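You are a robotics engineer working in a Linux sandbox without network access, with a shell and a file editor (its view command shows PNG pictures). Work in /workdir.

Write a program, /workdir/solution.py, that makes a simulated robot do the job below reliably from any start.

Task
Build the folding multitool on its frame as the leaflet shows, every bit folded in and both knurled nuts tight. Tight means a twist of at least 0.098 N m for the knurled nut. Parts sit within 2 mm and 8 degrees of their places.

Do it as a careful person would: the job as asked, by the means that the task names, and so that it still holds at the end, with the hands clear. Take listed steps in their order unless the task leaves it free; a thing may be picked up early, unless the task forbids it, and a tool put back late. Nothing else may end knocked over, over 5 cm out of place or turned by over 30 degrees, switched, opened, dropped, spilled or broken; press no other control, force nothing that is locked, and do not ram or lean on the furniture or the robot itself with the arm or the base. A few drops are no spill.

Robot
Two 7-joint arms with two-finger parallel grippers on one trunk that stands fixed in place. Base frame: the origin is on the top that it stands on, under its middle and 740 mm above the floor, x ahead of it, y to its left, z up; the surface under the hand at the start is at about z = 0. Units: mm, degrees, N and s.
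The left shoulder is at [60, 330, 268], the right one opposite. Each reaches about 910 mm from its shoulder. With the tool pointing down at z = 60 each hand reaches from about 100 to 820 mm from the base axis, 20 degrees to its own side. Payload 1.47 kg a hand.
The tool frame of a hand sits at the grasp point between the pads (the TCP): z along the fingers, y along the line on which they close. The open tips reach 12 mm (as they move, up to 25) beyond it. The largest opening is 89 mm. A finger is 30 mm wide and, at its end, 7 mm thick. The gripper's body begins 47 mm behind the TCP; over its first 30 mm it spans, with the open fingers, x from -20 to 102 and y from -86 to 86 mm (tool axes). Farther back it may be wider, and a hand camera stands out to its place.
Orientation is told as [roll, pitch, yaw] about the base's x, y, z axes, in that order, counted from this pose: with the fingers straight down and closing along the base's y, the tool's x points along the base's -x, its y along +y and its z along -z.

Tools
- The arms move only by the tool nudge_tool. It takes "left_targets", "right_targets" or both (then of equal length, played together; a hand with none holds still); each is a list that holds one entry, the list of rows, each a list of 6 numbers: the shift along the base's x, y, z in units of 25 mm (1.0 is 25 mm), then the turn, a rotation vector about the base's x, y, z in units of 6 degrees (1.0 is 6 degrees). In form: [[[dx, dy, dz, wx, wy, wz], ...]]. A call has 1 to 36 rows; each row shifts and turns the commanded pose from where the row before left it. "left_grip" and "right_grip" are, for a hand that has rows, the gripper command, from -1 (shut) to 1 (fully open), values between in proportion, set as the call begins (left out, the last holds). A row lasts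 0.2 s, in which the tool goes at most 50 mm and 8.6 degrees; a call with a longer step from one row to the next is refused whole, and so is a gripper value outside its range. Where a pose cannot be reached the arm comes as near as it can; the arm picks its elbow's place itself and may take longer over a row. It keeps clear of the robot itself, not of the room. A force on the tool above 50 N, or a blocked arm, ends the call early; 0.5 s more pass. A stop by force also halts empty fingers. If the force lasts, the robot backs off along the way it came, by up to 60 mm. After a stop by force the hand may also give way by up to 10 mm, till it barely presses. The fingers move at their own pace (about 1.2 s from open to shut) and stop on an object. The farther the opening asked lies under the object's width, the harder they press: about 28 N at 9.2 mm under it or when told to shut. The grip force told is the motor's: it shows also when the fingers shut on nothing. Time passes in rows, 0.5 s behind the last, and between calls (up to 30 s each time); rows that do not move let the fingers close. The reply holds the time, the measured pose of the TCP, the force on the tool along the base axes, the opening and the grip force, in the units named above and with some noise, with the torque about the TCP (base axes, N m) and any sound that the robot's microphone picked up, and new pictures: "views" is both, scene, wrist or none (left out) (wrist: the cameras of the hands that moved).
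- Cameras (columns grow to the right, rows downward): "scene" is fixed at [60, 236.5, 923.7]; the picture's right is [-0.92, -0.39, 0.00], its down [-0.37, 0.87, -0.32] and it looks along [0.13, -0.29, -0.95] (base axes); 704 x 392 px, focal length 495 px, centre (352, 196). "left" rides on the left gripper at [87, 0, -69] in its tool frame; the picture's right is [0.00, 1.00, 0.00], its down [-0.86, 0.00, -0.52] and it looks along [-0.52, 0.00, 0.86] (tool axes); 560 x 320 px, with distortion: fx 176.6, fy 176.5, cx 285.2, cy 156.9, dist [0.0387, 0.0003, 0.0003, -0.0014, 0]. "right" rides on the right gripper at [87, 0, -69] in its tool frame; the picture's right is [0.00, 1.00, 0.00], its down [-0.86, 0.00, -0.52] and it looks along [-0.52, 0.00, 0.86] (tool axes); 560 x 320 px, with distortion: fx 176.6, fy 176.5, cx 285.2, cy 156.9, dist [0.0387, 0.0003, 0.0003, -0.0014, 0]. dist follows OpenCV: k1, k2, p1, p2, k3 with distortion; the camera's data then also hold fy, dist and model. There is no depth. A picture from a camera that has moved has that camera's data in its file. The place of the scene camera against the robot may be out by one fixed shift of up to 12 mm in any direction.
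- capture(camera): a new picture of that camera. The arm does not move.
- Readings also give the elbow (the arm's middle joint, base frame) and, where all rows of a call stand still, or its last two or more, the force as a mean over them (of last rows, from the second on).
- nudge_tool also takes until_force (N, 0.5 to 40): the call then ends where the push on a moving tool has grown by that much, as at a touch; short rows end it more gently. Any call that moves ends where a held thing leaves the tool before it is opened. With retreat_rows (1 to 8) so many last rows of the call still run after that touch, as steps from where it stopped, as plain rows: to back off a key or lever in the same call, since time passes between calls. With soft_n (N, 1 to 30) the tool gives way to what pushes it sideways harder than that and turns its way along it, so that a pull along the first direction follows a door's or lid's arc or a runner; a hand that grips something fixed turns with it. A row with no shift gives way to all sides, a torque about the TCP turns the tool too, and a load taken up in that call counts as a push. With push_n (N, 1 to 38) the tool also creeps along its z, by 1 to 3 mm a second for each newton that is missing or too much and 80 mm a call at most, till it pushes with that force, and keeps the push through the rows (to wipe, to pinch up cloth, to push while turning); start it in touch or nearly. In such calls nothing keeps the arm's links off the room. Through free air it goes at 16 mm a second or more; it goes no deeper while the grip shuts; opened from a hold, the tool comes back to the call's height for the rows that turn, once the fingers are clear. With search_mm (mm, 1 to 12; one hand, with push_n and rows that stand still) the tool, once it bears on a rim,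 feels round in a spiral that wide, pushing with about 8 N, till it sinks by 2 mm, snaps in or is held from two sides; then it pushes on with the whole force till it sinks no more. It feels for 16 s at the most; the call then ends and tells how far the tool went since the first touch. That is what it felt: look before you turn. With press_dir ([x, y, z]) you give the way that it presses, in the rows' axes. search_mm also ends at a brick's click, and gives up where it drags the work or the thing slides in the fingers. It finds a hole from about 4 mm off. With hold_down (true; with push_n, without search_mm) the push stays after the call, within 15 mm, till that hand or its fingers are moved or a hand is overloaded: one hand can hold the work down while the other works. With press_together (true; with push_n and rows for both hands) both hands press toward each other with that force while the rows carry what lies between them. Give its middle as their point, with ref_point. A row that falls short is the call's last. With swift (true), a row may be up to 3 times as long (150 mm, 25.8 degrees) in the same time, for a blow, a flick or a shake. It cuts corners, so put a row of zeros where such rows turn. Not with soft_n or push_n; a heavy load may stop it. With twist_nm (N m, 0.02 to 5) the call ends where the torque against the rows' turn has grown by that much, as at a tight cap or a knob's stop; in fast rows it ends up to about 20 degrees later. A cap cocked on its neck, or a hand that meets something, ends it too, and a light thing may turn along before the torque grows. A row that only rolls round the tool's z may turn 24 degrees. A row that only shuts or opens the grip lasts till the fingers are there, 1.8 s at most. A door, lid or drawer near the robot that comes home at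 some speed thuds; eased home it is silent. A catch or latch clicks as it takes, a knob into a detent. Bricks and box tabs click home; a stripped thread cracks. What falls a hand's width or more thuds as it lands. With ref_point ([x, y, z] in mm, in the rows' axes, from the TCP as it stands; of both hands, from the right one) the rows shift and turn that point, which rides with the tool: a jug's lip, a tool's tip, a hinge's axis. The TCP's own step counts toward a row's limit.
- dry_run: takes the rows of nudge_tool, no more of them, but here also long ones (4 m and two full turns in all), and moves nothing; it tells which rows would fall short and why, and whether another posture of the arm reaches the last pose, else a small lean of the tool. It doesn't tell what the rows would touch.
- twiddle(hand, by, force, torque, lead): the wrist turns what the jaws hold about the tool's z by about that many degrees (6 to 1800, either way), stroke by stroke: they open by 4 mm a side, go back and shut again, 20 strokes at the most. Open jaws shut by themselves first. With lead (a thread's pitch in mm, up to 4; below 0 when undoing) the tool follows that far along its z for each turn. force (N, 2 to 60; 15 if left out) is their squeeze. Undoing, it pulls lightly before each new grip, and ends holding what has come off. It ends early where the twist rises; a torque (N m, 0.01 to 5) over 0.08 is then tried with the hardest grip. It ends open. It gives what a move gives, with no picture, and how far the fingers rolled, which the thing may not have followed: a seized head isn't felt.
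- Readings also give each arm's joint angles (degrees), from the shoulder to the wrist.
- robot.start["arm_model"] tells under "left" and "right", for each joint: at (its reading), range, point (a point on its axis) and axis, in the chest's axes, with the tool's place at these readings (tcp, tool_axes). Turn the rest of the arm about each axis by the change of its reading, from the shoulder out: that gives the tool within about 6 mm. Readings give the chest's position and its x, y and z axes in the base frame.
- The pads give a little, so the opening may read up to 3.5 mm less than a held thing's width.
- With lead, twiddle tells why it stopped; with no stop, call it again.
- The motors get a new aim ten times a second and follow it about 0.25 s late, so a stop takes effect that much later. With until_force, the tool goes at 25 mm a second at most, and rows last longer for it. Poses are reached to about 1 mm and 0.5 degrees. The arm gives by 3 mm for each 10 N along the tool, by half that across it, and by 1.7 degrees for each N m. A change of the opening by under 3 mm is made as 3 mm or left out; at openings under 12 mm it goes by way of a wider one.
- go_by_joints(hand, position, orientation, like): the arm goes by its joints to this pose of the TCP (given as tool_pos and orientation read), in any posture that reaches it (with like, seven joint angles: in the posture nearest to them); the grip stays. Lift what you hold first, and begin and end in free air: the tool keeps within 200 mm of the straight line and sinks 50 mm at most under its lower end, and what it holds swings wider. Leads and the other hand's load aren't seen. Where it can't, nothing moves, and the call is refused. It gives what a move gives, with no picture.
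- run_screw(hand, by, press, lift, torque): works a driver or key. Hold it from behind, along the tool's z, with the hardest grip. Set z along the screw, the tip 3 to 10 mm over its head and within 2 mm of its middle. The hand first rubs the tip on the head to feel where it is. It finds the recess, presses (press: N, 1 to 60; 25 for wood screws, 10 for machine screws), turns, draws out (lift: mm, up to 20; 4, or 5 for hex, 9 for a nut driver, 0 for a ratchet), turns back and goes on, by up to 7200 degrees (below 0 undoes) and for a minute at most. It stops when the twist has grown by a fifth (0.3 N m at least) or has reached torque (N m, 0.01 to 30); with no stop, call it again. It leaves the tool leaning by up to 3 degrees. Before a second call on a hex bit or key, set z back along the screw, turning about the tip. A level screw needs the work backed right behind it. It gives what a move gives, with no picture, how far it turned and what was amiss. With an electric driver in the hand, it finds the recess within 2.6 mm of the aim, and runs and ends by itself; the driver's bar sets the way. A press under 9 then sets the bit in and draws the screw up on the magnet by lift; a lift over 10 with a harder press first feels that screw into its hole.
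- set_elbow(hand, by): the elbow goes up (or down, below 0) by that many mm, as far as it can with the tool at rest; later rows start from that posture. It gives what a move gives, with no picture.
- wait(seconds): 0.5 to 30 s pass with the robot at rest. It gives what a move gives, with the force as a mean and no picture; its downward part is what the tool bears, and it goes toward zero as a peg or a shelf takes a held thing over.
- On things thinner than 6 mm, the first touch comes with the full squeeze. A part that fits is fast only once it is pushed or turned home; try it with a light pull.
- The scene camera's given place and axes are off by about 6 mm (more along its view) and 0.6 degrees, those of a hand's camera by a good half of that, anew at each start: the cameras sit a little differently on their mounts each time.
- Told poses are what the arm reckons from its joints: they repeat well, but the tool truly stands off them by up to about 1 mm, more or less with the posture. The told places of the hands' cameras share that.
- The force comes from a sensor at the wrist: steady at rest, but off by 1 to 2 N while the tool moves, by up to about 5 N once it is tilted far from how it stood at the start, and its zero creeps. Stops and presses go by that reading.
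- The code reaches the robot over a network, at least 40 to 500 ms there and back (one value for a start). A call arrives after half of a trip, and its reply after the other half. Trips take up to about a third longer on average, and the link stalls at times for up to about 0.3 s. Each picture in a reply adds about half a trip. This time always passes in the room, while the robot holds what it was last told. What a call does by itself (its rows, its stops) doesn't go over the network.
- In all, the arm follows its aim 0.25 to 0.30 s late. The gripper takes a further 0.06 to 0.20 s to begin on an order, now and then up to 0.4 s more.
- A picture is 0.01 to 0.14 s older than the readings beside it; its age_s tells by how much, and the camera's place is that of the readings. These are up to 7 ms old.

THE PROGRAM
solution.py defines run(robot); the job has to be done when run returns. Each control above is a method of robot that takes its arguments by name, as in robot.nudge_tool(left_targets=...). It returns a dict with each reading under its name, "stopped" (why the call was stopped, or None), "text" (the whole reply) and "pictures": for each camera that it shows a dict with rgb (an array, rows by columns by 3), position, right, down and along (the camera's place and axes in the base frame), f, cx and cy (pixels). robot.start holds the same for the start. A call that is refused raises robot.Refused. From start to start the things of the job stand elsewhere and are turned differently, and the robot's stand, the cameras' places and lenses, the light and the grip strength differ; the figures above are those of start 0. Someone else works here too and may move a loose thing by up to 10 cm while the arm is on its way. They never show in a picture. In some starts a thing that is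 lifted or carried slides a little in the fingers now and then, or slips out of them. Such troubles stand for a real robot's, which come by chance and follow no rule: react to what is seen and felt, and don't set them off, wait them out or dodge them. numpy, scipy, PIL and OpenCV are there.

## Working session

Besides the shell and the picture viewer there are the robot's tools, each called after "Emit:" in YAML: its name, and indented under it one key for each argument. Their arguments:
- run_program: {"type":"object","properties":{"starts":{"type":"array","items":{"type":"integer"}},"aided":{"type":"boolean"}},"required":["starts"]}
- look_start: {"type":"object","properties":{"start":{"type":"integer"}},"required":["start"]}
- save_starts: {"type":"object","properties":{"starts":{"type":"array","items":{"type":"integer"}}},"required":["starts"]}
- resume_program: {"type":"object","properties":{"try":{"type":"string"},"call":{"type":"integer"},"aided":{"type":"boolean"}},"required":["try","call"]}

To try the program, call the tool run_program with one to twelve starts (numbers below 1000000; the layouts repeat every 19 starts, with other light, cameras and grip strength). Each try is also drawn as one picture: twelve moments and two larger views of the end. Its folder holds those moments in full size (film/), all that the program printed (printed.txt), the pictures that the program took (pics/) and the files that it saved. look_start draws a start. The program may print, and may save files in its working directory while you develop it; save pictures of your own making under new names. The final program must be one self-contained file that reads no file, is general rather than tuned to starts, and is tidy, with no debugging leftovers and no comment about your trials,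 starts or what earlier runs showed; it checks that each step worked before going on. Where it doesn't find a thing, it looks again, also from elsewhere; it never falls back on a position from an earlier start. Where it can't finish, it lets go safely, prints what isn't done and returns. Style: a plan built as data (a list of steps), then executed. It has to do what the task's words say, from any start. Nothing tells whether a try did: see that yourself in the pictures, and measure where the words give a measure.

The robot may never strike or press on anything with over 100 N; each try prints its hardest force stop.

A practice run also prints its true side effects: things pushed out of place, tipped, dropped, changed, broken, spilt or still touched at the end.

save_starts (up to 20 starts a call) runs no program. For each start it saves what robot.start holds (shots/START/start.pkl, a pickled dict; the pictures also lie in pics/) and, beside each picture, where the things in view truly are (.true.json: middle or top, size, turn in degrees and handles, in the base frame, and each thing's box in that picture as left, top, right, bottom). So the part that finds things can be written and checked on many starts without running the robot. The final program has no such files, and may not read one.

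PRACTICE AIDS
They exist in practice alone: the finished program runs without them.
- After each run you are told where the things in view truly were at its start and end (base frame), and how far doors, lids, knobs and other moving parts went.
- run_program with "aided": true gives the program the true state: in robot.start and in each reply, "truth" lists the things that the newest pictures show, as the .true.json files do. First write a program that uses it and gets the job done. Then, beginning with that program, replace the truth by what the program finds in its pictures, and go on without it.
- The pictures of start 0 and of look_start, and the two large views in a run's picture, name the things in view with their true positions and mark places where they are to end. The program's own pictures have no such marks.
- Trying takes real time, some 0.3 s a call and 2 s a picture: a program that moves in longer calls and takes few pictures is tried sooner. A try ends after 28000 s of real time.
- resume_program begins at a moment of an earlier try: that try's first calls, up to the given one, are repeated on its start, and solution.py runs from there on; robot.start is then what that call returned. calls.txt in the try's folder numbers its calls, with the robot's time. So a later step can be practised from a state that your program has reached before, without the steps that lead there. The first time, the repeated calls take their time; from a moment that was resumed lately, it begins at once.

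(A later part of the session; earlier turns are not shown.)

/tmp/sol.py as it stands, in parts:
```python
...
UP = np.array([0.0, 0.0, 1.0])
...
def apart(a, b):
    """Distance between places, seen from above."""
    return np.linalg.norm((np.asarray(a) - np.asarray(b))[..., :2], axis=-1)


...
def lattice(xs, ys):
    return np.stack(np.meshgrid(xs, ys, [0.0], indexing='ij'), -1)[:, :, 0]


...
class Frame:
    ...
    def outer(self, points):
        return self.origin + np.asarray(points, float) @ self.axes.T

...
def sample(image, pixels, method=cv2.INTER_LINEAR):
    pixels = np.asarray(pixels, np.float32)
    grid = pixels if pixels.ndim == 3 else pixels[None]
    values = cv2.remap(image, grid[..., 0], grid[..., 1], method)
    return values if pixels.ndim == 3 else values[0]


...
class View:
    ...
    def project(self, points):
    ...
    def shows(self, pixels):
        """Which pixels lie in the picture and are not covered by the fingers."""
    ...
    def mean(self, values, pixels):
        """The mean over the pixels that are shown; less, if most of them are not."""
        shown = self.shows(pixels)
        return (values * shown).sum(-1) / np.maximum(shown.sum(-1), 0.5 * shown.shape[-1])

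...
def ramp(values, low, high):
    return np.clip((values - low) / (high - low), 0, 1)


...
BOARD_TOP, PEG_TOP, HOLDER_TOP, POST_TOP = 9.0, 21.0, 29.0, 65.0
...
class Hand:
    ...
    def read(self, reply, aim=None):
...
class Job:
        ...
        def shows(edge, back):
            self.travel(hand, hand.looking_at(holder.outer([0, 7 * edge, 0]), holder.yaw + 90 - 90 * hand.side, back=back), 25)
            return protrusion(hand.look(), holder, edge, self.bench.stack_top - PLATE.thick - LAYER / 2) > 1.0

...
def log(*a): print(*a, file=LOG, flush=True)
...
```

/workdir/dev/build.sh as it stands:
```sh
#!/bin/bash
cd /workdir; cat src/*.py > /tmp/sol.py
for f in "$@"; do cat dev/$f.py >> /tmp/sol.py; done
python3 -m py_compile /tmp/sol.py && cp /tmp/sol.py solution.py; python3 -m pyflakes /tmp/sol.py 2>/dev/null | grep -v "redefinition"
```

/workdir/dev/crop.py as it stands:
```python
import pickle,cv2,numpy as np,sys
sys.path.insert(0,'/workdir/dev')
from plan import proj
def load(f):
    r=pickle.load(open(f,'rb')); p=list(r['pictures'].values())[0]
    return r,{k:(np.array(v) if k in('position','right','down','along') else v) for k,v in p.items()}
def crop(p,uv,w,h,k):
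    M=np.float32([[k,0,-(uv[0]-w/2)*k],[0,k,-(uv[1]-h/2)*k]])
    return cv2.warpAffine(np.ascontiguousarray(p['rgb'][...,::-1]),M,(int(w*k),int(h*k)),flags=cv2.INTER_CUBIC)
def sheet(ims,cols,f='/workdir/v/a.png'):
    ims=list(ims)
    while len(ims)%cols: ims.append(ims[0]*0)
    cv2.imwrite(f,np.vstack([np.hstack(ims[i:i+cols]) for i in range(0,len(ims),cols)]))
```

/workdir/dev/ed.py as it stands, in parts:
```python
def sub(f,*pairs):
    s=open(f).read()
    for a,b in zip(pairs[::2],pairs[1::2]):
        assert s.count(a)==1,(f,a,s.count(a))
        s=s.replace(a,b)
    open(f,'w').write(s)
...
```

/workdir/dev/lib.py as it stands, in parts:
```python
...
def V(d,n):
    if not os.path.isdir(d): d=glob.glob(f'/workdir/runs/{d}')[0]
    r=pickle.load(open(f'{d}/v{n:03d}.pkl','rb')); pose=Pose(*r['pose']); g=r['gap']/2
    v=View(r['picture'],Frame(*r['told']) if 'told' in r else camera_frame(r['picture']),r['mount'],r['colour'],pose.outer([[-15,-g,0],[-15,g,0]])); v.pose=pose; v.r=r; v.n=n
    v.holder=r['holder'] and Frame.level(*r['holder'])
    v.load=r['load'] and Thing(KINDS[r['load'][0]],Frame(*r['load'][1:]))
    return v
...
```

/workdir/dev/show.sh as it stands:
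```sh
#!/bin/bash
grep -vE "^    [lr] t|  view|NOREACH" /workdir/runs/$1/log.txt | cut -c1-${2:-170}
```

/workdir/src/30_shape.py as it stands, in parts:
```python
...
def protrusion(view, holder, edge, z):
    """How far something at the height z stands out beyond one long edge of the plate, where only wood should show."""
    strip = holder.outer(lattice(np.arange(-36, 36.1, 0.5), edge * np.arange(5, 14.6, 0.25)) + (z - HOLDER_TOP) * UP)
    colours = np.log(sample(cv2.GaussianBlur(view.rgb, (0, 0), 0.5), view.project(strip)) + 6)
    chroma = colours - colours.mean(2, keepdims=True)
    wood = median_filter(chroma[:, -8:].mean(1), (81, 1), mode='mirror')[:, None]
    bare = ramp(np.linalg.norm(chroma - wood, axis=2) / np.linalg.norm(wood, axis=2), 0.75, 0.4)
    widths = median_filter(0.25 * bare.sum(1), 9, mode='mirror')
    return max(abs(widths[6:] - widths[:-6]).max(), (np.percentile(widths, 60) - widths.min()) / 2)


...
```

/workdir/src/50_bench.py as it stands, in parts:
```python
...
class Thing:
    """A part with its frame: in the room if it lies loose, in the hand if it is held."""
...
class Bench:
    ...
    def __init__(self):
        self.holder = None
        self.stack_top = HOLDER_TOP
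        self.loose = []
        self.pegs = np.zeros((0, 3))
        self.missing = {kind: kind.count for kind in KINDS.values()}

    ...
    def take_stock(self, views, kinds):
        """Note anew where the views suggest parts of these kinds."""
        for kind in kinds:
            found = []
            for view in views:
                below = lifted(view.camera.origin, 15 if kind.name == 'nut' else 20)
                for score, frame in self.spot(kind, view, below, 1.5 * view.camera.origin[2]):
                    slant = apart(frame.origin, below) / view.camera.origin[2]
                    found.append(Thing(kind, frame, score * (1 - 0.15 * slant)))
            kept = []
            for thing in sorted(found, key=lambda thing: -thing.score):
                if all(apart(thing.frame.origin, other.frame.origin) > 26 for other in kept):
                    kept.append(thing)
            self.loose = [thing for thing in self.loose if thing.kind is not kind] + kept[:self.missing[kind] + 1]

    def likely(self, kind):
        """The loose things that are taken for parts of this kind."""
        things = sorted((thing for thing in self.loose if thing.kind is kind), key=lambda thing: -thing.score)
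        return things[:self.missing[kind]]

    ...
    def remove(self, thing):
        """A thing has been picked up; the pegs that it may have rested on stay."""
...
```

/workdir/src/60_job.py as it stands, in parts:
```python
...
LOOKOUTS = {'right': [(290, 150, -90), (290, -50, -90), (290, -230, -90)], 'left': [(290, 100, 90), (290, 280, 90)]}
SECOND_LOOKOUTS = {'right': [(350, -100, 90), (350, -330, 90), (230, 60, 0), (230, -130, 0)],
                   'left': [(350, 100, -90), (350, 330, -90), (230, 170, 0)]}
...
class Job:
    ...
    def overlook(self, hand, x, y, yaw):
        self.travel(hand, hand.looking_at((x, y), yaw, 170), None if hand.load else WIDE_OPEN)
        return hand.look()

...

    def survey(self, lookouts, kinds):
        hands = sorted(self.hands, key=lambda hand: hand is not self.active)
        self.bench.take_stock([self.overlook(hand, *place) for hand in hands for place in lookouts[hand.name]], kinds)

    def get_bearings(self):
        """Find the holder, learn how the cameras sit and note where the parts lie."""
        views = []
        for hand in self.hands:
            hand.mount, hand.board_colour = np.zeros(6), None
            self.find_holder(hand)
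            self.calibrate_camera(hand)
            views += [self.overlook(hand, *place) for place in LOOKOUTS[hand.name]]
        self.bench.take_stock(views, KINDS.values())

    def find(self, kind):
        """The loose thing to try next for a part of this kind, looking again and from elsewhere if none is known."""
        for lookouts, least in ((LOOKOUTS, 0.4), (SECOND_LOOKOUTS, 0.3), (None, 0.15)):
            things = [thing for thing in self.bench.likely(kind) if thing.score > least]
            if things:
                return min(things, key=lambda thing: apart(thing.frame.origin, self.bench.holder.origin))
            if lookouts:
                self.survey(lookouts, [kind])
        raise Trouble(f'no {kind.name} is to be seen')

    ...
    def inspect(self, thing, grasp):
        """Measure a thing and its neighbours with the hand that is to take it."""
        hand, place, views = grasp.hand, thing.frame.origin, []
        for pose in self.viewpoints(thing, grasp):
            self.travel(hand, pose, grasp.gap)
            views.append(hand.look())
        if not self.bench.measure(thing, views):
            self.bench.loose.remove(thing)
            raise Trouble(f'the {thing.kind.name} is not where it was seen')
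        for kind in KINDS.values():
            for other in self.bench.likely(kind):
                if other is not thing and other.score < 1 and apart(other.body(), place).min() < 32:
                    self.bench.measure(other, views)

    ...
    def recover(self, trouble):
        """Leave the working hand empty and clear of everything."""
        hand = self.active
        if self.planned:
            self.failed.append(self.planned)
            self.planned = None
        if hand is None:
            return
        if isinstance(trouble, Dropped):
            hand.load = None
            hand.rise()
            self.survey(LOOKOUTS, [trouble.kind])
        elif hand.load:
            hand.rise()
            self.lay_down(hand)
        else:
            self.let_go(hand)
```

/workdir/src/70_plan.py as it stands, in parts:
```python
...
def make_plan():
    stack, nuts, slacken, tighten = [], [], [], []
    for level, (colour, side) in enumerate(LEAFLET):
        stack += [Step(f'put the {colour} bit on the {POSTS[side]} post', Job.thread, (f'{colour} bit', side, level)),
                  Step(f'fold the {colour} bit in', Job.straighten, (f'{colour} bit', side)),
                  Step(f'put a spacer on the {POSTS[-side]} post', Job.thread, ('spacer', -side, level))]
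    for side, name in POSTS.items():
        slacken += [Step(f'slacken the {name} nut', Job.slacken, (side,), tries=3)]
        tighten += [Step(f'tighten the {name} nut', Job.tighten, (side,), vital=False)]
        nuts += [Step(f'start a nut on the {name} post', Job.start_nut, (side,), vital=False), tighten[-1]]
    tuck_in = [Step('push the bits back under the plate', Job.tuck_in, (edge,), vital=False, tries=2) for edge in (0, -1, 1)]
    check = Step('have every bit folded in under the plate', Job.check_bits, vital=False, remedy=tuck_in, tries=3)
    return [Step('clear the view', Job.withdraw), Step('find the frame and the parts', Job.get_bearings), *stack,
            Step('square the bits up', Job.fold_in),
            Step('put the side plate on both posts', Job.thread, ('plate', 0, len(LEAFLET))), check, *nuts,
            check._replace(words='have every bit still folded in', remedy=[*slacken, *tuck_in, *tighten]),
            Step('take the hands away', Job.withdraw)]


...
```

View /tmp/a.png

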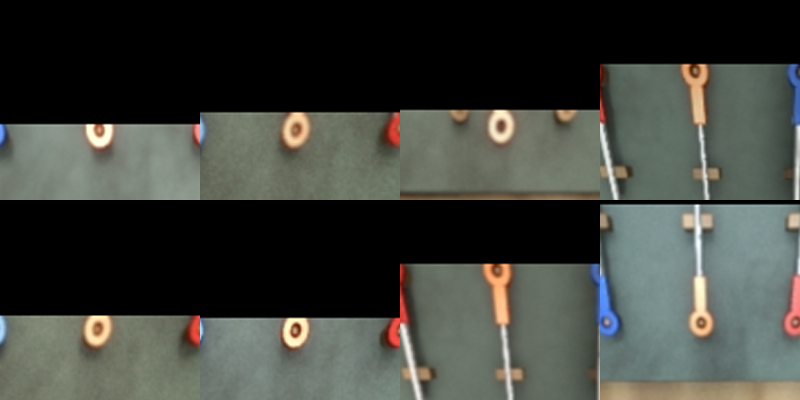

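```bash
cd /workdir && python3 - <<'E'
import sys; sys.path.insert(0,'dev')
from ed import *
sub('src/50_bench.py',"""        self.loose = []
""","""        self.loose, self.dismissed = [], []
""","""                    found.append(Thing(kind, frame, score * (1 - 0.15 * slant)))
""","""                    doubts = sum(other.kind is kind and apart(other.frame.origin, frame.origin) < 18 for other in self.dismissed)
                    found.append(Thing(kind, frame, score * (1 - 0.15 * slant) / 2 ** doubts))
""","""    def likely(self, kind):""","""    def dismiss(self, thing):
        \"\"\"Forget a thing that came to nothing, and think less of what shows at its place from now on.\"\"\"
        self.loose.remove(thing)
        self.dismissed.append(thing)

    def likely(self, kind):""")
s=open('src/60_job.py').read(); print(s.count('self.bench.loose.remove(thing)')); s=s.replace('self.bench.loose.remove(thing)','self.bench.dismiss(thing)'); open('src/60_job.py','w').write(s)
sub('src/60_job.py','''    def survey(self, lookouts, kinds):
        hands = sorted(self.hands, key=lambda hand: hand is not self.active)
        self.bench.take_stock([self.overlook(hand, *place) for hand in hands for place in lookouts[hand.name]], kinds)
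''','''    def survey(self, lookouts):
        hands = sorted(self.hands, key=lambda hand: hand is not self.active)
        return [self.overlook(hand, *place) for hand in hands for place in lookouts[hand.name]]
''','''        for lookouts, least in ((LOOKOUTS, 0.4), (SECOND_LOOKOUTS, 0.3), (None, 0.15)):
''','''        views = []
        for lookouts, least in ((LOOKOUTS, 0.45), (SECOND_LOOKOUTS, 0.45), (None, 0.0)):
''','''                self.survey(lookouts, [kind])
''','''                views += self.survey(lookouts)
                self.bench.take_stock(views, [kind])
''','''            self.survey(LOOKOUTS, [trouble.kind])
''','''            self.bench.take_stock(self.survey(LOOKOUTS), [trouble.kind])
''')
sub('src/70_plan.py','for edge in (0, -1, 1)]','for edge in (0, -1, 1, 0)]')
E
grep -h STOCK runs/040_start{57,64,66}/log.txt | cut -c1-700 | head -4
awk '/^== slacken 1/{c++} c>=2' runs/040_start64/log.txt | awk '/^== tighten 1/{c++} c>=1' | grep -E '^==|rolled|FELT|TROUB' | sed -E 's/E \[.*\] J \[[^]]*\]//' | cut -c1-230 | head -16
```

```text
3
STOCK [('blue', 0.87, 306, 242), ('gree', 0.85, 248, 139), ('red ', 0.86, 193, 242), ('purp', 0.91, 361, 139), ('oran', 0.83, 249, 242), ('spac', 0.87, 194, -204), ('spac', 0.81, 242, -160), ('spac', 0.8, 193, -160), ('spac', 0.78, 193, -115), ('spac', 0.74, 242, -115), ('plat', 0.79, 355, -165), ('plat', 0.16, 359, -199), ('nut', 0.82, 406, -182), ('nut', 0.62, 123, 98), ('nut', 0.24, 259, -23)]
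STOCK [('blue', 0.91, 305, 191), ('gree', 0.86, 249, 88), ('red ', 0.84, 193, 190), ('purp', 0.89, 360, 88), ('oran', 0.88, 250, 190), ('spac', 0.86, 242, -165), ('spac', 0.84, 193, -254), ('spac', 0.84, 242, -210), ('spac', 0.81, 194, -165), ('spac', 0.77, 194, -210), ('spac', 0.23, 256, 4), ('plat', 0.7, 355, -213), ('plat', 0.17, 358, -182), ('nut', 0.8, 216, 0), ('nut', 0.68, 386, -388), ('nut', 0.27, 248, 32)]
STOCK [('blue', 0.9, 305, 192), ('gree', 0.83, 249, 89), ('red ', 0.87, 192, 190), ('purp', 0.86, 362, 89), ('oran', 0.84, 249, 190), ('spac', 0.86, 194, -209), ('spac', 0.86, 194, -254), ('spac', 0.83, 243, -166), ('spac', 0.8, 243, -210), ('spac', 0.78, 193, -165), ('spac', 0.23, 249, 4), ('plat', 0.72, 354, -214), ('plat', 0.25, 257, -197), ('nut', 0.67, 15, -113), ('nut', 0.62, 122, -170), ('nut', 0.25, 306, 137)]
STOCK [('nut', 0.59, 101, -120), ('nut', 0.28, 276, -44)]
== tighten 1
    r t1941 [260.7 -18.2  60.9] -138.1 [ 0.1 -0.1] F [-0.5, -0.9, -0.1] M [0.09, -0.11, 0.01] g 24.4 0.0  the twist at the wrist rose to the torque asked for fingers rolled: 86.0
    r t1952 [260.5 -18.9  60.4] -227.8 [-0.2 -0.1] F [-0.4, -0.7, 0.1] M [0.07, -0.08, 0.02] g 23.6 0.1   fingers rolled: 90.0
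    r t1961 [260.5 -17.9  59.8] -273.0 [ 0.2 -0.2] F [-0.5, -0.6, -0.1] M [0.04, -0.1, 0.01] g 24.4 0.1   fingers rolled: 45.0
FELT 68.40030705311203
TROUBLE the nut does not come tight
== recover the nut does not come tight
== tighten 1
    r t2014 [260.4 -18.   60.7] -93.8 [-0.2 -0.2] F [-0.5, -0.8, -0.1] M [0.07, -0.11, 0.01] g 23.2 0.1  the twist at the wrist rose to the torque asked for fingers rolled: 2.0
    r t2024 [260.5 -18.2  60.5] -183.8 [-0.1 -0.2] F [-0.4, -0.7, -0.3] M [0.06, -0.09, 0.02] g 24.4 0.0   fingers rolled: 90.0
    r t2038 [260.2 -18.3  60.5] -192.3 [0.1 0.1] F [-0.4, -0.6, -0.2] M [0.06, -0.09, 0.01] g 24.0 0.1  the twist at the wrist rose to the torque asked for fingers rolled: 1.0
FELT 68.30034543536485
== tighten -1
    r t2089 [259.9 -92.2  61.4] -91.5 [-0.  -0.1] F [-0.6, -0.5, -0.2] M [0.02, -0.11, 0.03] g 24.0 0.1  the twist at the wrist rose to the torque asked for fingers rolled: 41.0
    r t2100 [260.  -92.3  59.8] -181.6 [0.2 0.3] F [-0.4, -0.6, -0.3] M [0.04, -0.08, 0.02] g 24.4 0.0   fingers rolled: 90.0
    r t2114 [260.3 -92.4  60.6] -193.7 [-0.3 -0.2] F [-0.6, -0.9, -0.3] M [0.08, -0.1, 0.02] g 23.2 0.0  the twist at the wrist rose to the torque asked for fingers rolled: 9.0
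```

```bash
cd /workdir && grep PROT runs/040_start64/log.txt | tail -7; cat > /tmp/t.py <<'E'
import sys; sys.path.insert(0,'/workdir/dev')
from lib import *
d='/workdir/runs/040_start64'
ns=[int(l.split()[3]) for l in open(d+'/log.txt') if l.startswith('PROT')][-7:]
ims=[]
for n in ns[1:]:
    v=V(d,n); ims.append(crop({'rgb':v.rgb.astype('u1')},v.project(v.holder.outer([0,0,22])),70,170,3))
cv2.imwrite('/tmp/a.png',np.hstack(ims))
E
python3 /tmp/t.py
```

```text
PROT 0.35 -1 81 b0 g0 r2 p0 o-3
PROT 6.60 1 82 b0 g0 r2 p0 o-3
PROT 1.59 1 83 b0 g0 r2 p0 o-3
PROT 6.91 -1 84 b0 g0 r1 p0 o-2
PROT 0.98 -1 85 b0 g0 r1 p0 o-2
PROT 6.71 1 86 b0 g0 r1 p0 o-2
PROT 0.71 1 87 b0 g0 r1 p0 o-2
```

View /tmp/a.png

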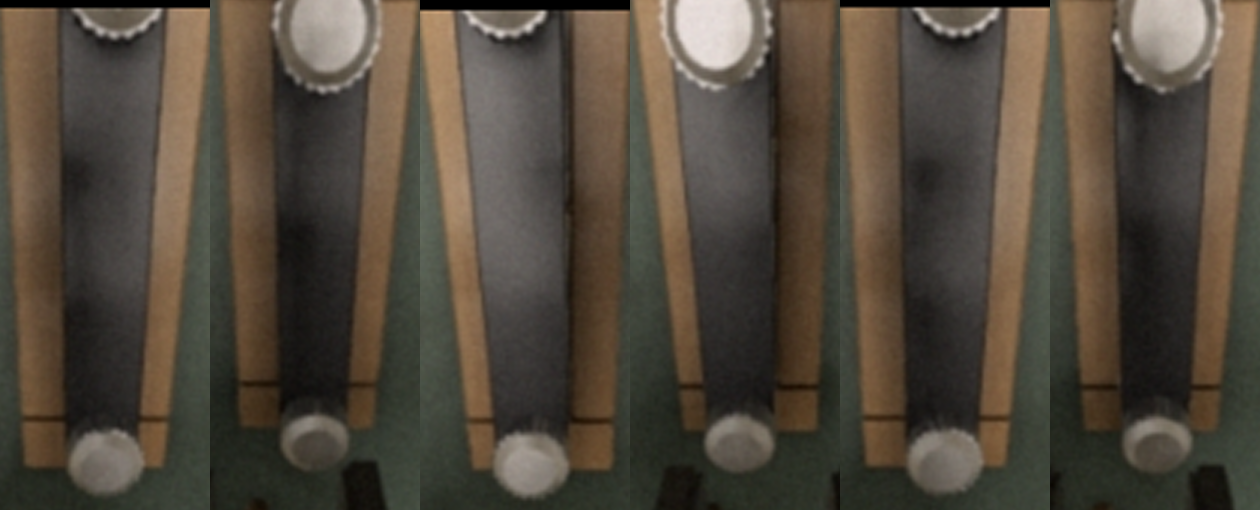

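```bash
cd /workdir && cat > dev/t_strip4.py <<'E'
from lib import *
import re
def prot(view, holder, edge, z, span):
    strip = holder.outer(lattice(np.arange(-span, span+.1, 0.5), edge * np.arange(5, 14.6, 0.25)) + (z - HOLDER_TOP) * UP)
    pixels = view.project(strip)
    pixels = pixels[view.shows(pixels).all(1)]
    colours = np.log(sample(cv2.GaussianBlur(view.rgb, (0, 0), 0.5), pixels) + 6)
    chroma = colours - colours.mean(2, keepdims=True)
    wood = median_filter(chroma[:, -8:].mean(1), (81, 1), mode='mirror')[:, None]
    bare = ramp(np.linalg.norm(chroma - wood, axis=2) / np.linalg.norm(wood, axis=2), 0.75, 0.4)
    widths = median_filter(0.25 * bare.sum(1), 9, mode='mirror')
    return max(abs(widths[6:] - widths[:-6]).max(), (np.percentile(widths, 60) - widths.min()) / 2), len(pixels)/len(strip)
R=[]
for d in sorted(glob.glob('/workdir/runs/0[34][890]_*')):
    if d[14:17] not in('038','039','040'): continue
    for l in open(d+'/log.txt'):
        if l.startswith('PROT'):
            w=l.split(); edge,n=int(w[2]),int(w[3]); v=V(d,n)
            T=[t for t in v.r['truth'] if 'plate' in t['name']]
            if not(T and abs(T[0]['centre'][2]-57)<1.5 and T[0]['tilt']<4): continue
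            y={x[0]:int(x[1:]) for x in w[4:]}
            out=max([(-a if k in 'bro' else a)*edge for k,a in y.items()],default=0)
            R.append([out]+[prot(v,v.holder,edge,51.5,s)[0] for s in (36,31,28)]+[prot(v,v.holder,edge,51.5,31)[1]])
R=np.array(R)
for lo,hi in ((-40,3),(4,5),(6,6),(7,7),(8,8),(9,11),(12,40)):
    m=R[(R[:,0]>=lo)&(R[:,0]<=hi)]
    if len(m): print(lo,hi,len(m),'min',m[:,1:].min(0),'med',np.median(m[:,1:4],0),'max',m[:,1:4].max(0))
E
python3 dev/t_strip4.py
```

```text
-40 3 63 min [0.16 0.13 0.13 1.  ] med [0.45 0.28 0.27] max [2.17 0.9  0.67]
4 5 15 min [0.23 0.1  0.1  1.  ] med [0.41 0.3  0.3 ] max [0.77 0.74 0.59]
7 7 2 min [0.37 0.37 0.37 1.  ] med [0.74 0.48 0.48] max [1.11 0.59 0.59]
8 8 4 min [1.26 1.26 1.34 1.  ] med [1.99 2.   2.  ] max [2.19 2.19 2.19]
9 11 6 min [2.36 2.38 2.36 1.  ] med [3.31 3.37 3.27] max [4.45 4.47 4.43]
12 40 76 min [1.27 1.27 1.6  1.  ] med [2.14 2.25 2.59] max [4.51 4.72 5.92]
```

```bash
cd /workdir && sed -i 's/lattice(np.arange(-36, 36.1, 0.5), edge/lattice(np.arange(-28, 28.1, 0.5), edge/' src/30_shape.py && grep -n "28.1" src/30_shape.py && dev/build.sh debug && cat dev/show.sh
```

```text
210:    strip = holder.outer(lattice(np.arange(-28, 28.1, 0.5), edge * np.arange(5, 14.6, 0.25)) + (z - HOLDER_TOP) * UP)
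```

Emit:
run_program:
  starts: [104,106,112,99,101,113,102,109,96,97,103,110]
  aided: true

```text
start 104: the program ran to its end; ended at 1193 s after 909 calls; force stops 0; side effects: none; picture: runs/041_start104/film.png
truly, at the start (base frame, mm): blue hex bit middle [305.0, 164.0, 24.0], turned -90.0 degrees; brass spacer middle [195.0, -165.0, 24.0], turned -90.0 degrees; green star bit middle [250.0, 63.0, 24.0], turned -90.0 degrees; brass spacer middle [195.0, -210.0, 24.0], turned -90.0 degrees; red hex bit middle [195.0, 163.0, 24.0], turned -90.0 degrees; brass spacer middle [195.0, -255.0, 24.0], turned -90.0 degrees; purple cross bit middle [360.0, 64.0, 24.0], turned -90.0 degrees; brass spacer middle [243.0, -165.0, 24.0], turned -90.0 degrees; orange hex bit middle [250.0, 163.0, 24.0], turned -90.0 degrees; brass spacer middle [243.0, -210.0, 24.0], turned -90.0 degrees; black side plate middle [355.0, -215.0, 23.0], turned -90.0 degrees; multitool leaflet middle [545.0, -35.0, 133.0], turned -89.0 degrees; multitool frame middle [260.0, -55.0, 45.0], turned -90.0 degrees; multitool job board middle [285.0, -55.0, 14.0], turned -90.0 degrees
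truly, at the end (base frame, mm): blue hex bit middle [260.0, -45.0, 32.0], turned -91.0 degrees; black side plate middle [260.0, -55.0, 57.0], turned -90.0 degrees; knurled nut middle [260.0, -18.0, 64.0], turned -36.0 degrees; knurled nut middle [-21.0, -191.0, 5.0], turned 166.0 degrees; multitool frame middle [260.0, -55.0, 45.0], turned -90.0 degrees; multitool job board middle [285.0, -55.0, 14.0], turned -90.0 degrees; multitool leaflet middle [545.0, -35.0, 133.0], turned -89.0 degrees
start a nut on the left post: the nut slipped out of the fingers
start a nut on the right post: the fingers missed the nut
start a nut on the right post: the nut is not where it was seen
start a nut on the right post: the right arm finds no way to [290.  63. 170.]
start a nut on the right post: the right arm finds no way to [290.  63. 170.]
start a nut on the right post: the right arm finds no way to [290.  63. 170.]
start a nut on the right post: the right arm finds no way to [290.  63. 170.]
start a nut on the right post: the right arm finds no way to [290.  63. 170.]
start a nut on the right post: the right arm finds no way to [290.  63. 170.]
tighten the right nut: the right arm finds no way to [290.  63. 170.]
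tighten the right nut: the right arm finds no way to [290.  63. 170.]
tighten the right nut: the right arm finds no way to [290.  63. 170.]
tighten the right nut: the right arm finds no way to [290.  63. 170.]
tighten the right nut: the right arm finds no way to [290.  63. 170.]
tighten the right nut: the right arm finds no way to [290.  63. 170.]
tighten the right nut: the right arm finds no way to [290.  63. 170.]
tighten the right nut: the right arm finds no way to [290.  63. 170.]
Not done: start a nut on the right post; tighten the right nut

start 106: the program ran to its end; ended at 1424 s after 1079 calls; force stops 0; side effects: none; picture: runs/041_start106/film.png
truly, at the start (base frame, mm): blue hex bit middle [305.0, 214.0, 24.0], turned -90.0 degrees; brass spacer middle [195.0, -115.0, 24.0], turned -90.0 degrees; green star bit middle [250.0, 113.0, 24.0], turned -90.0 degrees; red hex bit middle [195.0, 213.0, 24.0], turned -90.0 degrees; brass spacer middle [195.0, -205.0, 24.0], turned -90.0 degrees; purple cross bit middle [360.0, 114.0, 24.0], turned -90.0 degrees; brass spacer middle [243.0, -115.0, 24.0], turned -90.0 degrees; orange hex bit middle [250.0, 213.0, 24.0], turned -90.0 degrees; black side plate middle [355.0, -165.0, 23.0], turned -90.0 degrees; knurled nut middle [150.0, -332.0, 5.0], turned 1.0 degrees; knurled nut middle [236.0, -86.0, 14.0], turned -76.0 degrees; multitool leaflet middle [559.0, -20.0, 133.0], turned -89.0 degrees; multitool frame middle [260.0, -5.0, 45.0], turned -90.0 degrees; multitool job board middle [285.0, -5.0, 14.0], turned -90.0 degrees
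truly, at the end (base frame, mm): blue hex bit middle [260.0, 6.0, 32.0], turned -90.0 degrees; brass spacer middle [260.0, 32.0, 37.0], turned -90.0 degrees; green star bit middle [260.0, -15.0, 37.0], turned 89.0 degrees; brass spacer middle [260.0, 32.0, 47.0], turned -90.0 degrees; red hex bit middle [260.0, 6.0, 42.0], turned -90.0 degrees; black side plate middle [260.0, -5.0, 57.0], turned -90.0 degrees; knurled nut middle [260.0, -42.0, 64.0], turned -73.0 degrees; knurled nut middle [260.0, 32.0, 64.0], turned -82.0 degrees; multitool frame middle [260.0, -5.0, 45.0], turned -90.0 degrees; multitool leaflet middle [559.0, -20.0, 133.0], turned -89.0 degrees; multitool job board middle [285.0, -5.0, 14.0], turned -90.0 degrees
start a nut on the right post: the nut lies out of reach
start a nut on the right post: the nut is not where it was seen
The multitool is built, with every bit folded in and both nuts tight.

start 112: the program ran to its end; ended at 1403 s after 898 calls; force stops 0; side effects: none; picture: runs/041_start112/film.png
truly, at the start (base frame, mm): blue hex bit middle [305.0, 164.0, 24.0], turned -90.0 degrees; green star bit middle [250.0, 63.0, 24.0], turned -90.0 degrees; red hex bit middle [195.0, 163.0, 24.0], turned -90.0 degrees; purple cross bit middle [360.0, 64.0, 24.0], turned -90.0 degrees; brass spacer middle [243.0, -165.0, 24.0], turned -90.0 degrees; orange hex bit middle [250.0, 163.0, 24.0], turned -90.0 degrees; brass spacer middle [243.0, -210.0, 24.0], turned -90.0 degrees; black side plate middle [355.0, -215.0, 23.0], turned -90.0 degrees; knurled nut middle [25.0, -199.0, 5.0], turned -126.0 degrees; knurled nut middle [261.0, -237.0, 14.0], turned 61.0 degrees; multitool leaflet middle [548.0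, -44.0, 133.0], turned -89.0 degrees; multitool frame middle [260.0, -55.0, 45.0], turned -90.0 degrees; multitool job board middle [285.0, -55.0, 14.0], turned -90.0 degrees
truly, at the end (base frame, mm): blue hex bit middle [260.0, -44.0, 32.0], turned -90.0 degrees; red hex bit middle [259.0, -44.0, 42.0], turned -90.0 degrees; orange hex bit middle [260.0, -44.0, 52.0], turned -90.0 degrees; black side plate middle [260.0, -55.0, 57.0], turned -90.0 degrees; knurled nut middle [260.0, -92.0, 64.0], turned 43.0 degrees; knurled nut middle [260.0, -18.0, 64.0], turned 56.0 degrees; multitool frame middle [260.0, -55.0, 45.0], turned -90.0 degrees; multitool job board middle [285.0, -55.0, 14.0], turned -90.0 degrees; multitool leaflet middle [548.0, -44.0, 133.0], turned -89.0 degrees
The multitool is built, with every bit folded in and both nuts tight.

start 99: the program ran to its end; ended at 1931 s after 1084 calls; force stops 0; side effects: none; picture: runs/041_start99/film.png
truly, at the start (base frame, mm): blue hex bit middle [355.0, 164.0, 24.0], turned -90.0 degrees; green star bit middle [300.0, 64.0, 24.0], turned -90.0 degrees; red hex bit middle [245.0, 163.0, 24.0], turned -90.0 degrees; purple cross bit middle [410.0, 64.0, 24.0], turned -90.0 degrees; orange hex bit middle [300.0, 164.0, 24.0], turned -90.0 degrees; black side plate middle [405.0, -215.0, 23.0], turned -90.0 degrees; knurled nut middle [176.0, 40.0, 5.0], turned -53.0 degrees; knurled nut middle [432.0, -294.0, 14.0], turned 58.0 degrees; multitool leaflet middle [589.0, -85.0, 133.0], turned -89.0 degrees; multitool frame middle [310.0, -55.0, 45.0], turned -90.0 degrees; multitool job board middle [335.0, -55.0, 14.0], turned -90.0 degrees
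truly, at the end (base frame, mm): blue hex bit middle [310.0, -44.0, 32.0], turned -90.0 degrees; black side plate middle [310.0, -54.0, 57.0], turned -90.0 degrees; knurled nut middle [310.0, -18.0, 64.0], turned 45.0 degrees; knurled nut middle [310.0, -92.0, 64.0], turned -80.0 degrees; multitool frame middle [310.0, -55.0, 45.0], turned -90.0 degrees; multitool job board middle [335.0, -55.0, 14.0], turned -90.0 degrees; multitool leaflet middle [589.0, -85.0, 133.0], turned -89.0 degrees
start a nut on the right post: the fingers missed the nut
start a nut on the right post: the nut is not where it was seen
start a nut on the right post: the nut is not where it was seen
The multitool is built, with every bit folded in and both nuts tight.

start 101: the program ran to its end; ended at 2849 s after 1926 calls; force stops 0; side effects: none; picture: runs/041_start101/film.png
truly, at the start (base frame, mm): blue hex bit middle [355.0, 214.0, 24.0], turned -90.0 degrees; brass spacer middle [245.0, -115.0, 24.0], turned -90.0 degrees; green star bit middle [300.0, 114.0, 24.0], turned -90.0 degrees; brass spacer middle [245.0, -160.0, 24.0], turned -90.0 degrees; red hex bit middle [245.0, 213.0, 24.0], turned -90.0 degrees; brass spacer middle [245.0, -205.0, 24.0], turned -90.0 degrees; purple cross bit middle [410.0, 114.0, 24.0], turned -90.0 degrees; brass spacer middle [293.0, -115.0, 24.0], turned -90.0 degrees; orange hex bit middle [300.0, 214.0, 24.0], turned -90.0 degrees; brass spacer middle [293.0, -160.0, 24.0], turned -90.0 degrees; black side plate middle [405.0, -165.0, 23.0], turned -90.0 degrees; knurled nut middle [231.0, 42.0, 14.0], turned 29.0 degrees; knurled nut middle [178.0, -268.0, 5.0], turned 71.0 degrees; multitool leaflet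 middle [601.0, -35.0, 133.0], turned -89.0 degrees; multitool frame middle [310.0, -5.0, 45.0], turned -90.0 degrees; multitool job board middle [335.0, -5.0, 14.0], turned -90.0 degrees
truly, at the end (base frame, mm): blue hex bit middle [310.0, 5.0, 32.0], turned -90.0 degrees; green star bit middle [311.0, -16.0, 36.0], turned 90.0 degrees; brass spacer middle [310.0, 31.0, 47.0], turned -81.0 degrees; red hex bit middle [311.0, 5.0, 42.0], turned -88.0 degrees; brass spacer middle [245.0, -205.0, 24.0], turned -90.0 degrees; purple cross bit middle [311.0, -16.0, 46.0], turned 90.0 degrees; orange hex bit middle [401.0, -6.0, 14.0], turned 135.0 degrees; black side plate middle [405.0, -165.0, 23.0], turned -90.0 degrees; knurled nut middle [231.0, 42.0, 14.0], turned 29.0 degrees; knurled nut middle [178.0, -268.0, 5.0], turned 71.0 degrees; multitool frame middle [310.0, -5.0, 45.0], turned -89.0 degrees; multitool job board middle [335.0, -5.0, 14.0], turned -90.0 degrees
put a spacer on the left post: the spacer has slid in the fingers
put the orange bit on the left post: the orange bit slipped out of the fingers
put the orange bit on the left post: the fingers do not get down beside the orange bit
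put the orange bit on the left post: the orange bit slipped out of the fingers
put the orange bit on the left post: the orange bit does not sit right in the fingers
put the orange bit on the left post: the orange bit does not sit right in the fingers
put the orange bit on the left post: the orange bit slipped out of the fingers
put the orange bit on the left post: the orange bit does not sit right in the fingers
put the orange bit on the left post: the orange bit does not sit right in the fingers
Not done: put the orange bit on the left post; fold the orange bit in; put a spacer on the right post; square the bits up; put the side plate on both posts; have every bit folded in under the plate; start a nut on the left post; tighten the left nut; start a nut on the right post; tighten the right nut; have every bit still folded in; take the hands away

start 113: the program ran to its end; ended at 1345 s after 817 calls; force stops 0; side effects: none; picture: runs/041_start113/film.png
truly, at the start (base frame, mm): blue hex bit middle [305.0, 164.0, 24.0], turned -90.0 degrees; brass spacer middle [195.0, -165.0, 24.0], turned -90.0 degrees; green star bit middle [250.0, 63.0, 24.0], turned -90.0 degrees; brass spacer middle [195.0, -210.0, 24.0], turned -90.0 degrees; red hex bit middle [195.0, 163.0, 24.0], turned -90.0 degrees; purple cross bit middle [360.0, 64.0, 24.0], turned -90.0 degrees; brass spacer middle [243.0, -165.0, 24.0], turned -90.0 degrees; orange hex bit middle [250.0, 163.0, 24.0], turned -90.0 degrees; brass spacer middle [243.0, -210.0, 24.0], turned -90.0 degrees; black side plate middle [355.0, -215.0, 23.0], turned -90.0 degrees; knurled nut middle [196.0, -79.0, 14.0], turned 62.0 degrees; knurled nut middle [392.0, -248.0, 14.0], turned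 -64.0 degrees; multitool leaflet middle [553.0, -76.0, 133.0], turned -93.0 degrees; multitool frame middle [260.0, -55.0, 45.0], turned -90.0 degrees; multitool job board middle [285.0, -55.0, 14.0], turned -90.0 degrees
truly, at the end (base frame, mm): blue hex bit middle [260.0, -45.0, 32.0], turned -90.0 degrees; green star bit middle [260.0, -66.0, 37.0], turned 92.0 degrees; red hex bit middle [260.0, -45.0, 42.0], turned -91.0 degrees; orange hex bit middle [260.0, -45.0, 52.0], turned -90.0 degrees; black side plate middle [260.0, -55.0, 57.0], turned -89.0 degrees; knurled nut middle [260.0, -18.0, 64.0], turned 97.0 degrees; knurled nut middle [261.0, -92.0, 64.0], turned -83.0 degrees; multitool frame middle [260.0, -55.0, 45.0], turned -89.0 degrees; multitool leaflet middle [553.0, -76.0, 133.0], turned -93.0 degrees; multitool job board middle [285.0, -55.0, 14.0], turned -90.0 degrees
The multitool is built, with every bit folded in and both nuts tight.

start 102: the program ran to its end; ended at 1282 s after 814 calls; force stops 0; side effects: none; picture: runs/041_start102/film.png
truly, at the start (base frame, mm): blue hex bit middle [305.0, 163.0, 24.0], turned -90.0 degrees; brass spacer middle [195.0, -165.0, 24.0], turned -90.0 degrees; green star bit middle [250.0, 63.0, 24.0], turned -90.0 degrees; brass spacer middle [195.0, -210.0, 24.0], turned -90.0 degrees; red hex bit middle [195.0, 163.0, 24.0], turned -90.0 degrees; brass spacer middle [195.0, -255.0, 24.0], turned -90.0 degrees; purple cross bit middle [360.0, 63.0, 24.0], turned -90.0 degrees; brass spacer middle [243.0, -165.0, 24.0], turned -90.0 degrees; orange hex bit middle [250.0, 163.0, 24.0], turned -90.0 degrees; brass spacer middle [243.0, -210.0, 24.0], turned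 -90.0 degrees; black side plate middle [355.0, -215.0, 23.0], turned -90.0 degrees; knurled nut middle [389.0, -395.0, 5.0], turned 136.0 degrees; knurled nut middle [218.0, 0.0, 14.0], turned -124.0 degrees; multitool leaflet middle [547.0, -37.0, 133.0], turned -88.0 degrees; multitool frame middle [260.0, -55.0, 45.0], turned -90.0 degrees; multitool job board middle [285.0, -55.0, 14.0], turned -90.0 degrees
truly, at the end (base frame, mm): blue hex bit middle [260.0, -44.0, 32.0], turned -90.0 degrees; green star bit middle [261.0, -65.0, 37.0], turned 89.0 degrees; red hex bit middle [261.0, -45.0, 42.0], turned -89.0 degrees; orange hex bit middle [261.0, -45.0, 52.0], turned -90.0 degrees; black side plate middle [261.0, -55.0, 57.0], turned -90.0 degrees; knurled nut middle [260.0, -92.0, 64.0], turned 116.0 degrees; knurled nut middle [260.0, -18.0, 64.0], turned 155.0 degrees; multitool frame middle [260.0, -55.0, 45.0], turned -90.0 degrees; multitool job board middle [285.0, -55.0, 14.0], turned -90.0 degrees; multitool leaflet middle [547.0, -37.0, 133.0], turned -88.0 degrees
The multitool is built, with every bit folded in and both nuts tight.

start 109: the program ran to its end; ended at 1492 s after 806 calls; force stops 0; side effects: none; picture: runs/041_start109/film.png
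truly, at the start (base frame, mm): blue hex bit middle [305.0, 164.0, 24.0], turned -90.0 degrees; brass spacer middle [195.0, -165.0, 24.0], turned -90.0 degrees; green star bit middle [250.0, 63.0, 24.0], turned -90.0 degrees; brass spacer middle [195.0, -210.0, 24.0], turned -90.0 degrees; red hex bit middle [195.0, 163.0, 24.0], turned -90.0 degrees; brass spacer middle [195.0, -255.0, 24.0], turned -90.0 degrees; purple cross bit middle [360.0, 64.0, 24.0], turned -90.0 degrees; brass spacer middle [243.0, -165.0, 24.0], turned -90.0 degrees; orange hex bit middle [250.0, 163.0, 24.0], turned -90.0 degrees; brass spacer middle [243.0, -210.0, 24.0], turned -90.0 degrees; black side plate middle [355.0, -215.0, 23.0], turned -90.0 degrees; knurled nut middle [293.0, -201.0, 14.0], turned 137.0 degrees; knurled nut middle [308.0, 23.0, 14.0], turned 18.0 degrees; multitool leaflet middle [546.0, -52.0, 133.0], turned -91.0 degrees; multitool frame middle [260.0, -55.0, 45.0], turned -90.0 degrees; multitool job board middle [285.0, -55.0, 14.0], turned -90.0 degrees
truly, at the end (base frame, mm): blue hex bit middle [260.0, -44.0, 32.0], turned -90.0 degrees; orange hex bit middle [260.0, -44.0, 52.0], turned -90.0 degrees; black side plate middle [260.0, -54.0, 57.0], turned -89.0 degrees; knurled nut middle [261.0, -92.0, 64.0], turned 119.0 degrees; knurled nut middle [260.0, -18.0, 64.0], turned 32.0 degrees; multitool frame middle [260.0, -55.0, 45.0], turned -89.0 degrees; multitool job board middle [285.0, -55.0, 14.0], turned -90.0 degrees; multitool leaflet middle [546.0, -52.0, 133.0], turned -91.0 degrees
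The multitool is built, with every bit folded in and both nuts tight.

start 96: the program ran to its end; ended at 1229 s after 814 calls; force stops 0; side effects: none; picture: runs/041_start96/film.png
truly, at the start (base frame, mm): blue hex bit middle [355.0, 214.0, 24.0], turned -90.0 degrees; brass spacer middle [245.0, -115.0, 24.0], turned -90.0 degrees; green star bit middle [300.0, 114.0, 24.0], turned -90.0 degrees; brass spacer middle [245.0, -160.0, 24.0], turned -90.0 degrees; red hex bit middle [245.0, 213.0, 24.0], turned -90.0 degrees; brass spacer middle [245.0, -205.0, 24.0], turned -90.0 degrees; purple cross bit middle [410.0, 114.0, 24.0], turned -90.0 degrees; brass spacer middle [293.0, -115.0, 24.0], turned -90.0 degrees; orange hex bit middle [300.0, 214.0, 24.0], turned -90.0 degrees; brass spacer middle [293.0, -160.0, 24.0], turned -90.0 degrees; black side plate middle [405.0, -165.0, 23.0], turned -90.0 degrees; knurled nut middle [158.0, -186.0, 5.0], turned 37.0 degrees; knurled nut middle [436.0, -109.0, 14.0], turned -99.0 degrees; multitool frame middle [310.0, -5.0, 45.0], turned -90.0 degrees; multitool job board middle [335.0, -5.0, 14.0], turned -90.0 degrees; multitool leaflet middle [601.0, -13.0, 133.0], turned -92.0 degrees
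truly, at the end (base frame, mm): black side plate middle [310.0, -5.0, 57.0], turned -90.0 degrees; knurled nut middle [310.0, -41.0, 64.0], turned 20.0 degrees; knurled nut middle [310.0, 33.0, 64.0], turned -105.0 degrees; multitool frame middle [310.0, -4.0, 45.0], turned -90.0 degrees; multitool job board middle [335.0, -5.0, 14.0], turned -90.0 degrees
The multitool is built, with every bit folded in and both nuts tight.

start 97: the program ran to its end; ended at 1359 s after 819 calls; force stops 0; side effects: none; picture: runs/041_start97/film.png
truly, at the start (base frame, mm): blue hex bit middle [355.0, 264.0, 24.0], turned -90.0 degrees; brass spacer middle [245.0, -65.0, 24.0], turned -90.0 degrees; green star bit middle [300.0, 164.0, 24.0], turned -90.0 degrees; brass spacer middle [245.0, -110.0, 24.0], turned -90.0 degrees; red hex bit middle [245.0, 263.0, 24.0], turned -90.0 degrees; brass spacer middle [245.0, -155.0, 24.0], turned -90.0 degrees; purple cross bit middle [410.0, 164.0, 24.0], turned -90.0 degrees; brass spacer middle [293.0, -65.0, 24.0], turned -90.0 degrees; orange hex bit middle [300.0, 264.0, 24.0], turned -90.0 degrees; brass spacer middle [293.0, -110.0, 24.0], turned -90.0 degrees; black side plate middle [405.0, -115.0, 23.0], turned -90.0 degrees; knurled nut middle [461.0, 45.0, 14.0], turned -85.0 degrees; knurled nut middle [205.0, -31.0, 14.0], turned 86.0 degrees; multitool frame middle [310.0, 45.0, 45.0], turned -90.0 degrees; multitool leaflet middle [597.0, 56.0, 133.0], turned -90.0 degrees; multitool job board middle [335.0, 45.0, 14.0], turned -90.0 degrees
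truly, at the end (base frame, mm): blue hex bit middle [310.0, 56.0, 32.0], turned -90.0 degrees; green star bit middle [311.0, 35.0, 37.0], turned 90.0 degrees; red hex bit middle [310.0, 56.0, 42.0], turned -89.0 degrees; purple cross bit middle [311.0, 35.0, 47.0], turned 90.0 degrees; orange hex bit middle [310.0, 56.0, 52.0], turned -89.0 degrees; black side plate middle [310.0, 46.0, 57.0], turned -89.0 degrees; knurled nut middle [311.0, 9.0, 64.0], turned -106.0 degrees; knurled nut middle [310.0, 83.0, 64.0], turned 75.0 degrees; multitool frame middle [310.0, 46.0, 45.0], turned -89.0 degrees; multitool job board middle [335.0, 45.0, 14.0], turned -90.0 degrees; multitool leaflet middle [597.0, 56.0, 133.0], turned -90.0 degrees
The multitool is built, with every bit folded in and both nuts tight.

start 103: the program ran to its end; ended at 1402 s after 969 calls; force stops 0; side effects: none; picture: runs/041_start103/film.png
truly, at the start (base frame, mm): blue hex bit middle [355.0, 214.0, 24.0], turned -90.0 degrees; brass spacer middle [245.0, -115.0, 24.0], turned -90.0 degrees; green star bit middle [300.0, 114.0, 24.0], turned -90.0 degrees; brass spacer middle [245.0, -160.0, 24.0], turned -90.0 degrees; red hex bit middle [245.0, 213.0, 24.0], turned -90.0 degrees; brass spacer middle [245.0, -205.0, 24.0], turned -90.0 degrees; purple cross bit middle [410.0, 114.0, 24.0], turned -90.0 degrees; brass spacer middle [293.0, -115.0, 24.0], turned -90.0 degrees; orange hex bit middle [300.0, 214.0, 24.0], turned -90.0 degrees; brass spacer middle [293.0, -160.0, 24.0], turned -90.0 degrees; black side plate middle [405.0, -165.0, 23.0], turned -90.0 degrees; knurled nut middle [310.0, -135.0, 14.0], turned -124.0 degrees; knurled nut middle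 [292.0, -206.0, 14.0], turned -126.0 degrees; multitool leaflet middle [591.0, -8.0, 133.0], turned -90.0 degrees; multitool frame middle [310.0, -5.0, 45.0], turned -90.0 degrees; multitool job board middle [335.0, -5.0, 14.0], turned -90.0 degrees
truly, at the end (base frame, mm): blue hex bit middle [310.0, 6.0, 32.0], turned -90.0 degrees; green star bit middle [310.0, -15.0, 37.0], turned 89.0 degrees; red hex bit middle [310.0, 6.0, 42.0], turned -91.0 degrees; brass spacer middle [310.0, -42.0, 52.0], turned -103.0 degrees; purple cross bit middle [310.0, -15.0, 47.0], turned 89.0 degrees; orange hex bit middle [310.0, 6.0, 52.0], turned -91.0 degrees; black side plate middle [310.0, -4.0, 57.0], turned -90.0 degrees; knurled nut middle [310.0, 32.0, 64.0], turned -169.0 degrees; knurled nut middle [310.0, -42.0, 64.0], turned -175.0 degrees; multitool frame middle [310.0, -5.0, 45.0], turned -90.0 degrees; multitool job board middle [335.0, -5.0, 14.0], turned -90.0 degrees
put a spacer on the right post: the spacer slipped out of the fingers
The multitool is built, with every bit folded in and both nuts tight.

start 110: the program ran to its end; ended at 1452 s after 853 calls; force stops 0; side effects: none; picture: runs/041_start110/film.png
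truly, at the start (base frame, mm): blue hex bit middle [305.0, 264.0, 24.0], turned -90.0 degrees; brass spacer middle [195.0, -65.0, 24.0], turned -90.0 degrees; green star bit middle [250.0, 163.0, 24.0], turned -90.0 degrees; brass spacer middle [195.0, -110.0, 24.0], turned -90.0 degrees; red hex bit middle [195.0, 263.0, 24.0], turned -90.0 degrees; brass spacer middle [195.0, -155.0, 24.0], turned -90.0 degrees; purple cross bit middle [360.0, 164.0, 24.0], turned -90.0 degrees; brass spacer middle [243.0, -65.0, 24.0], turned -90.0 degrees; orange hex bit middle [250.0, 263.0, 24.0], turned -90.0 degrees; brass spacer middle [243.0, -110.0, 24.0], turned -90.0 degrees; black side plate middle [355.0, -115.0, 23.0], turned -90.0 degrees; knurled nut middle [371.0, -212.0, 14.0], turned 62.0 degrees; multitool leaflet middle [547.0, 35.0, 133.0], turned -91.0 degrees; multitool frame middle [260.0, 45.0, 45.0], turned -90.0 degrees; multitool job board middle [285.0, 45.0, 14.0], turned -90.0 degrees
truly, at the end (base frame, mm): blue hex bit middle [259.0, 56.0, 32.0], turned -91.0 degrees; green star bit middle [260.0, 35.0, 37.0], turned 90.0 degrees; red hex bit middle [259.0, 55.0, 42.0], turned -91.0 degrees; black side plate middle [260.0, 45.0, 57.0], turned -90.0 degrees; knurled nut middle [260.0, 82.0, 64.0], turned 59.0 degrees; knurled nut middle [260.0, 8.0, 64.0], turned -63.0 degrees; multitool frame middle [260.0, 45.0, 45.0], turned -90.0 degrees; multitool job board middle [285.0, 45.0, 14.0], turned -90.0 degrees; multitool leaflet middle [547.0, 35.0, 133.0], turned -91.0 degrees
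The multitool is built, with every bit folded in and both nuts tight.
```

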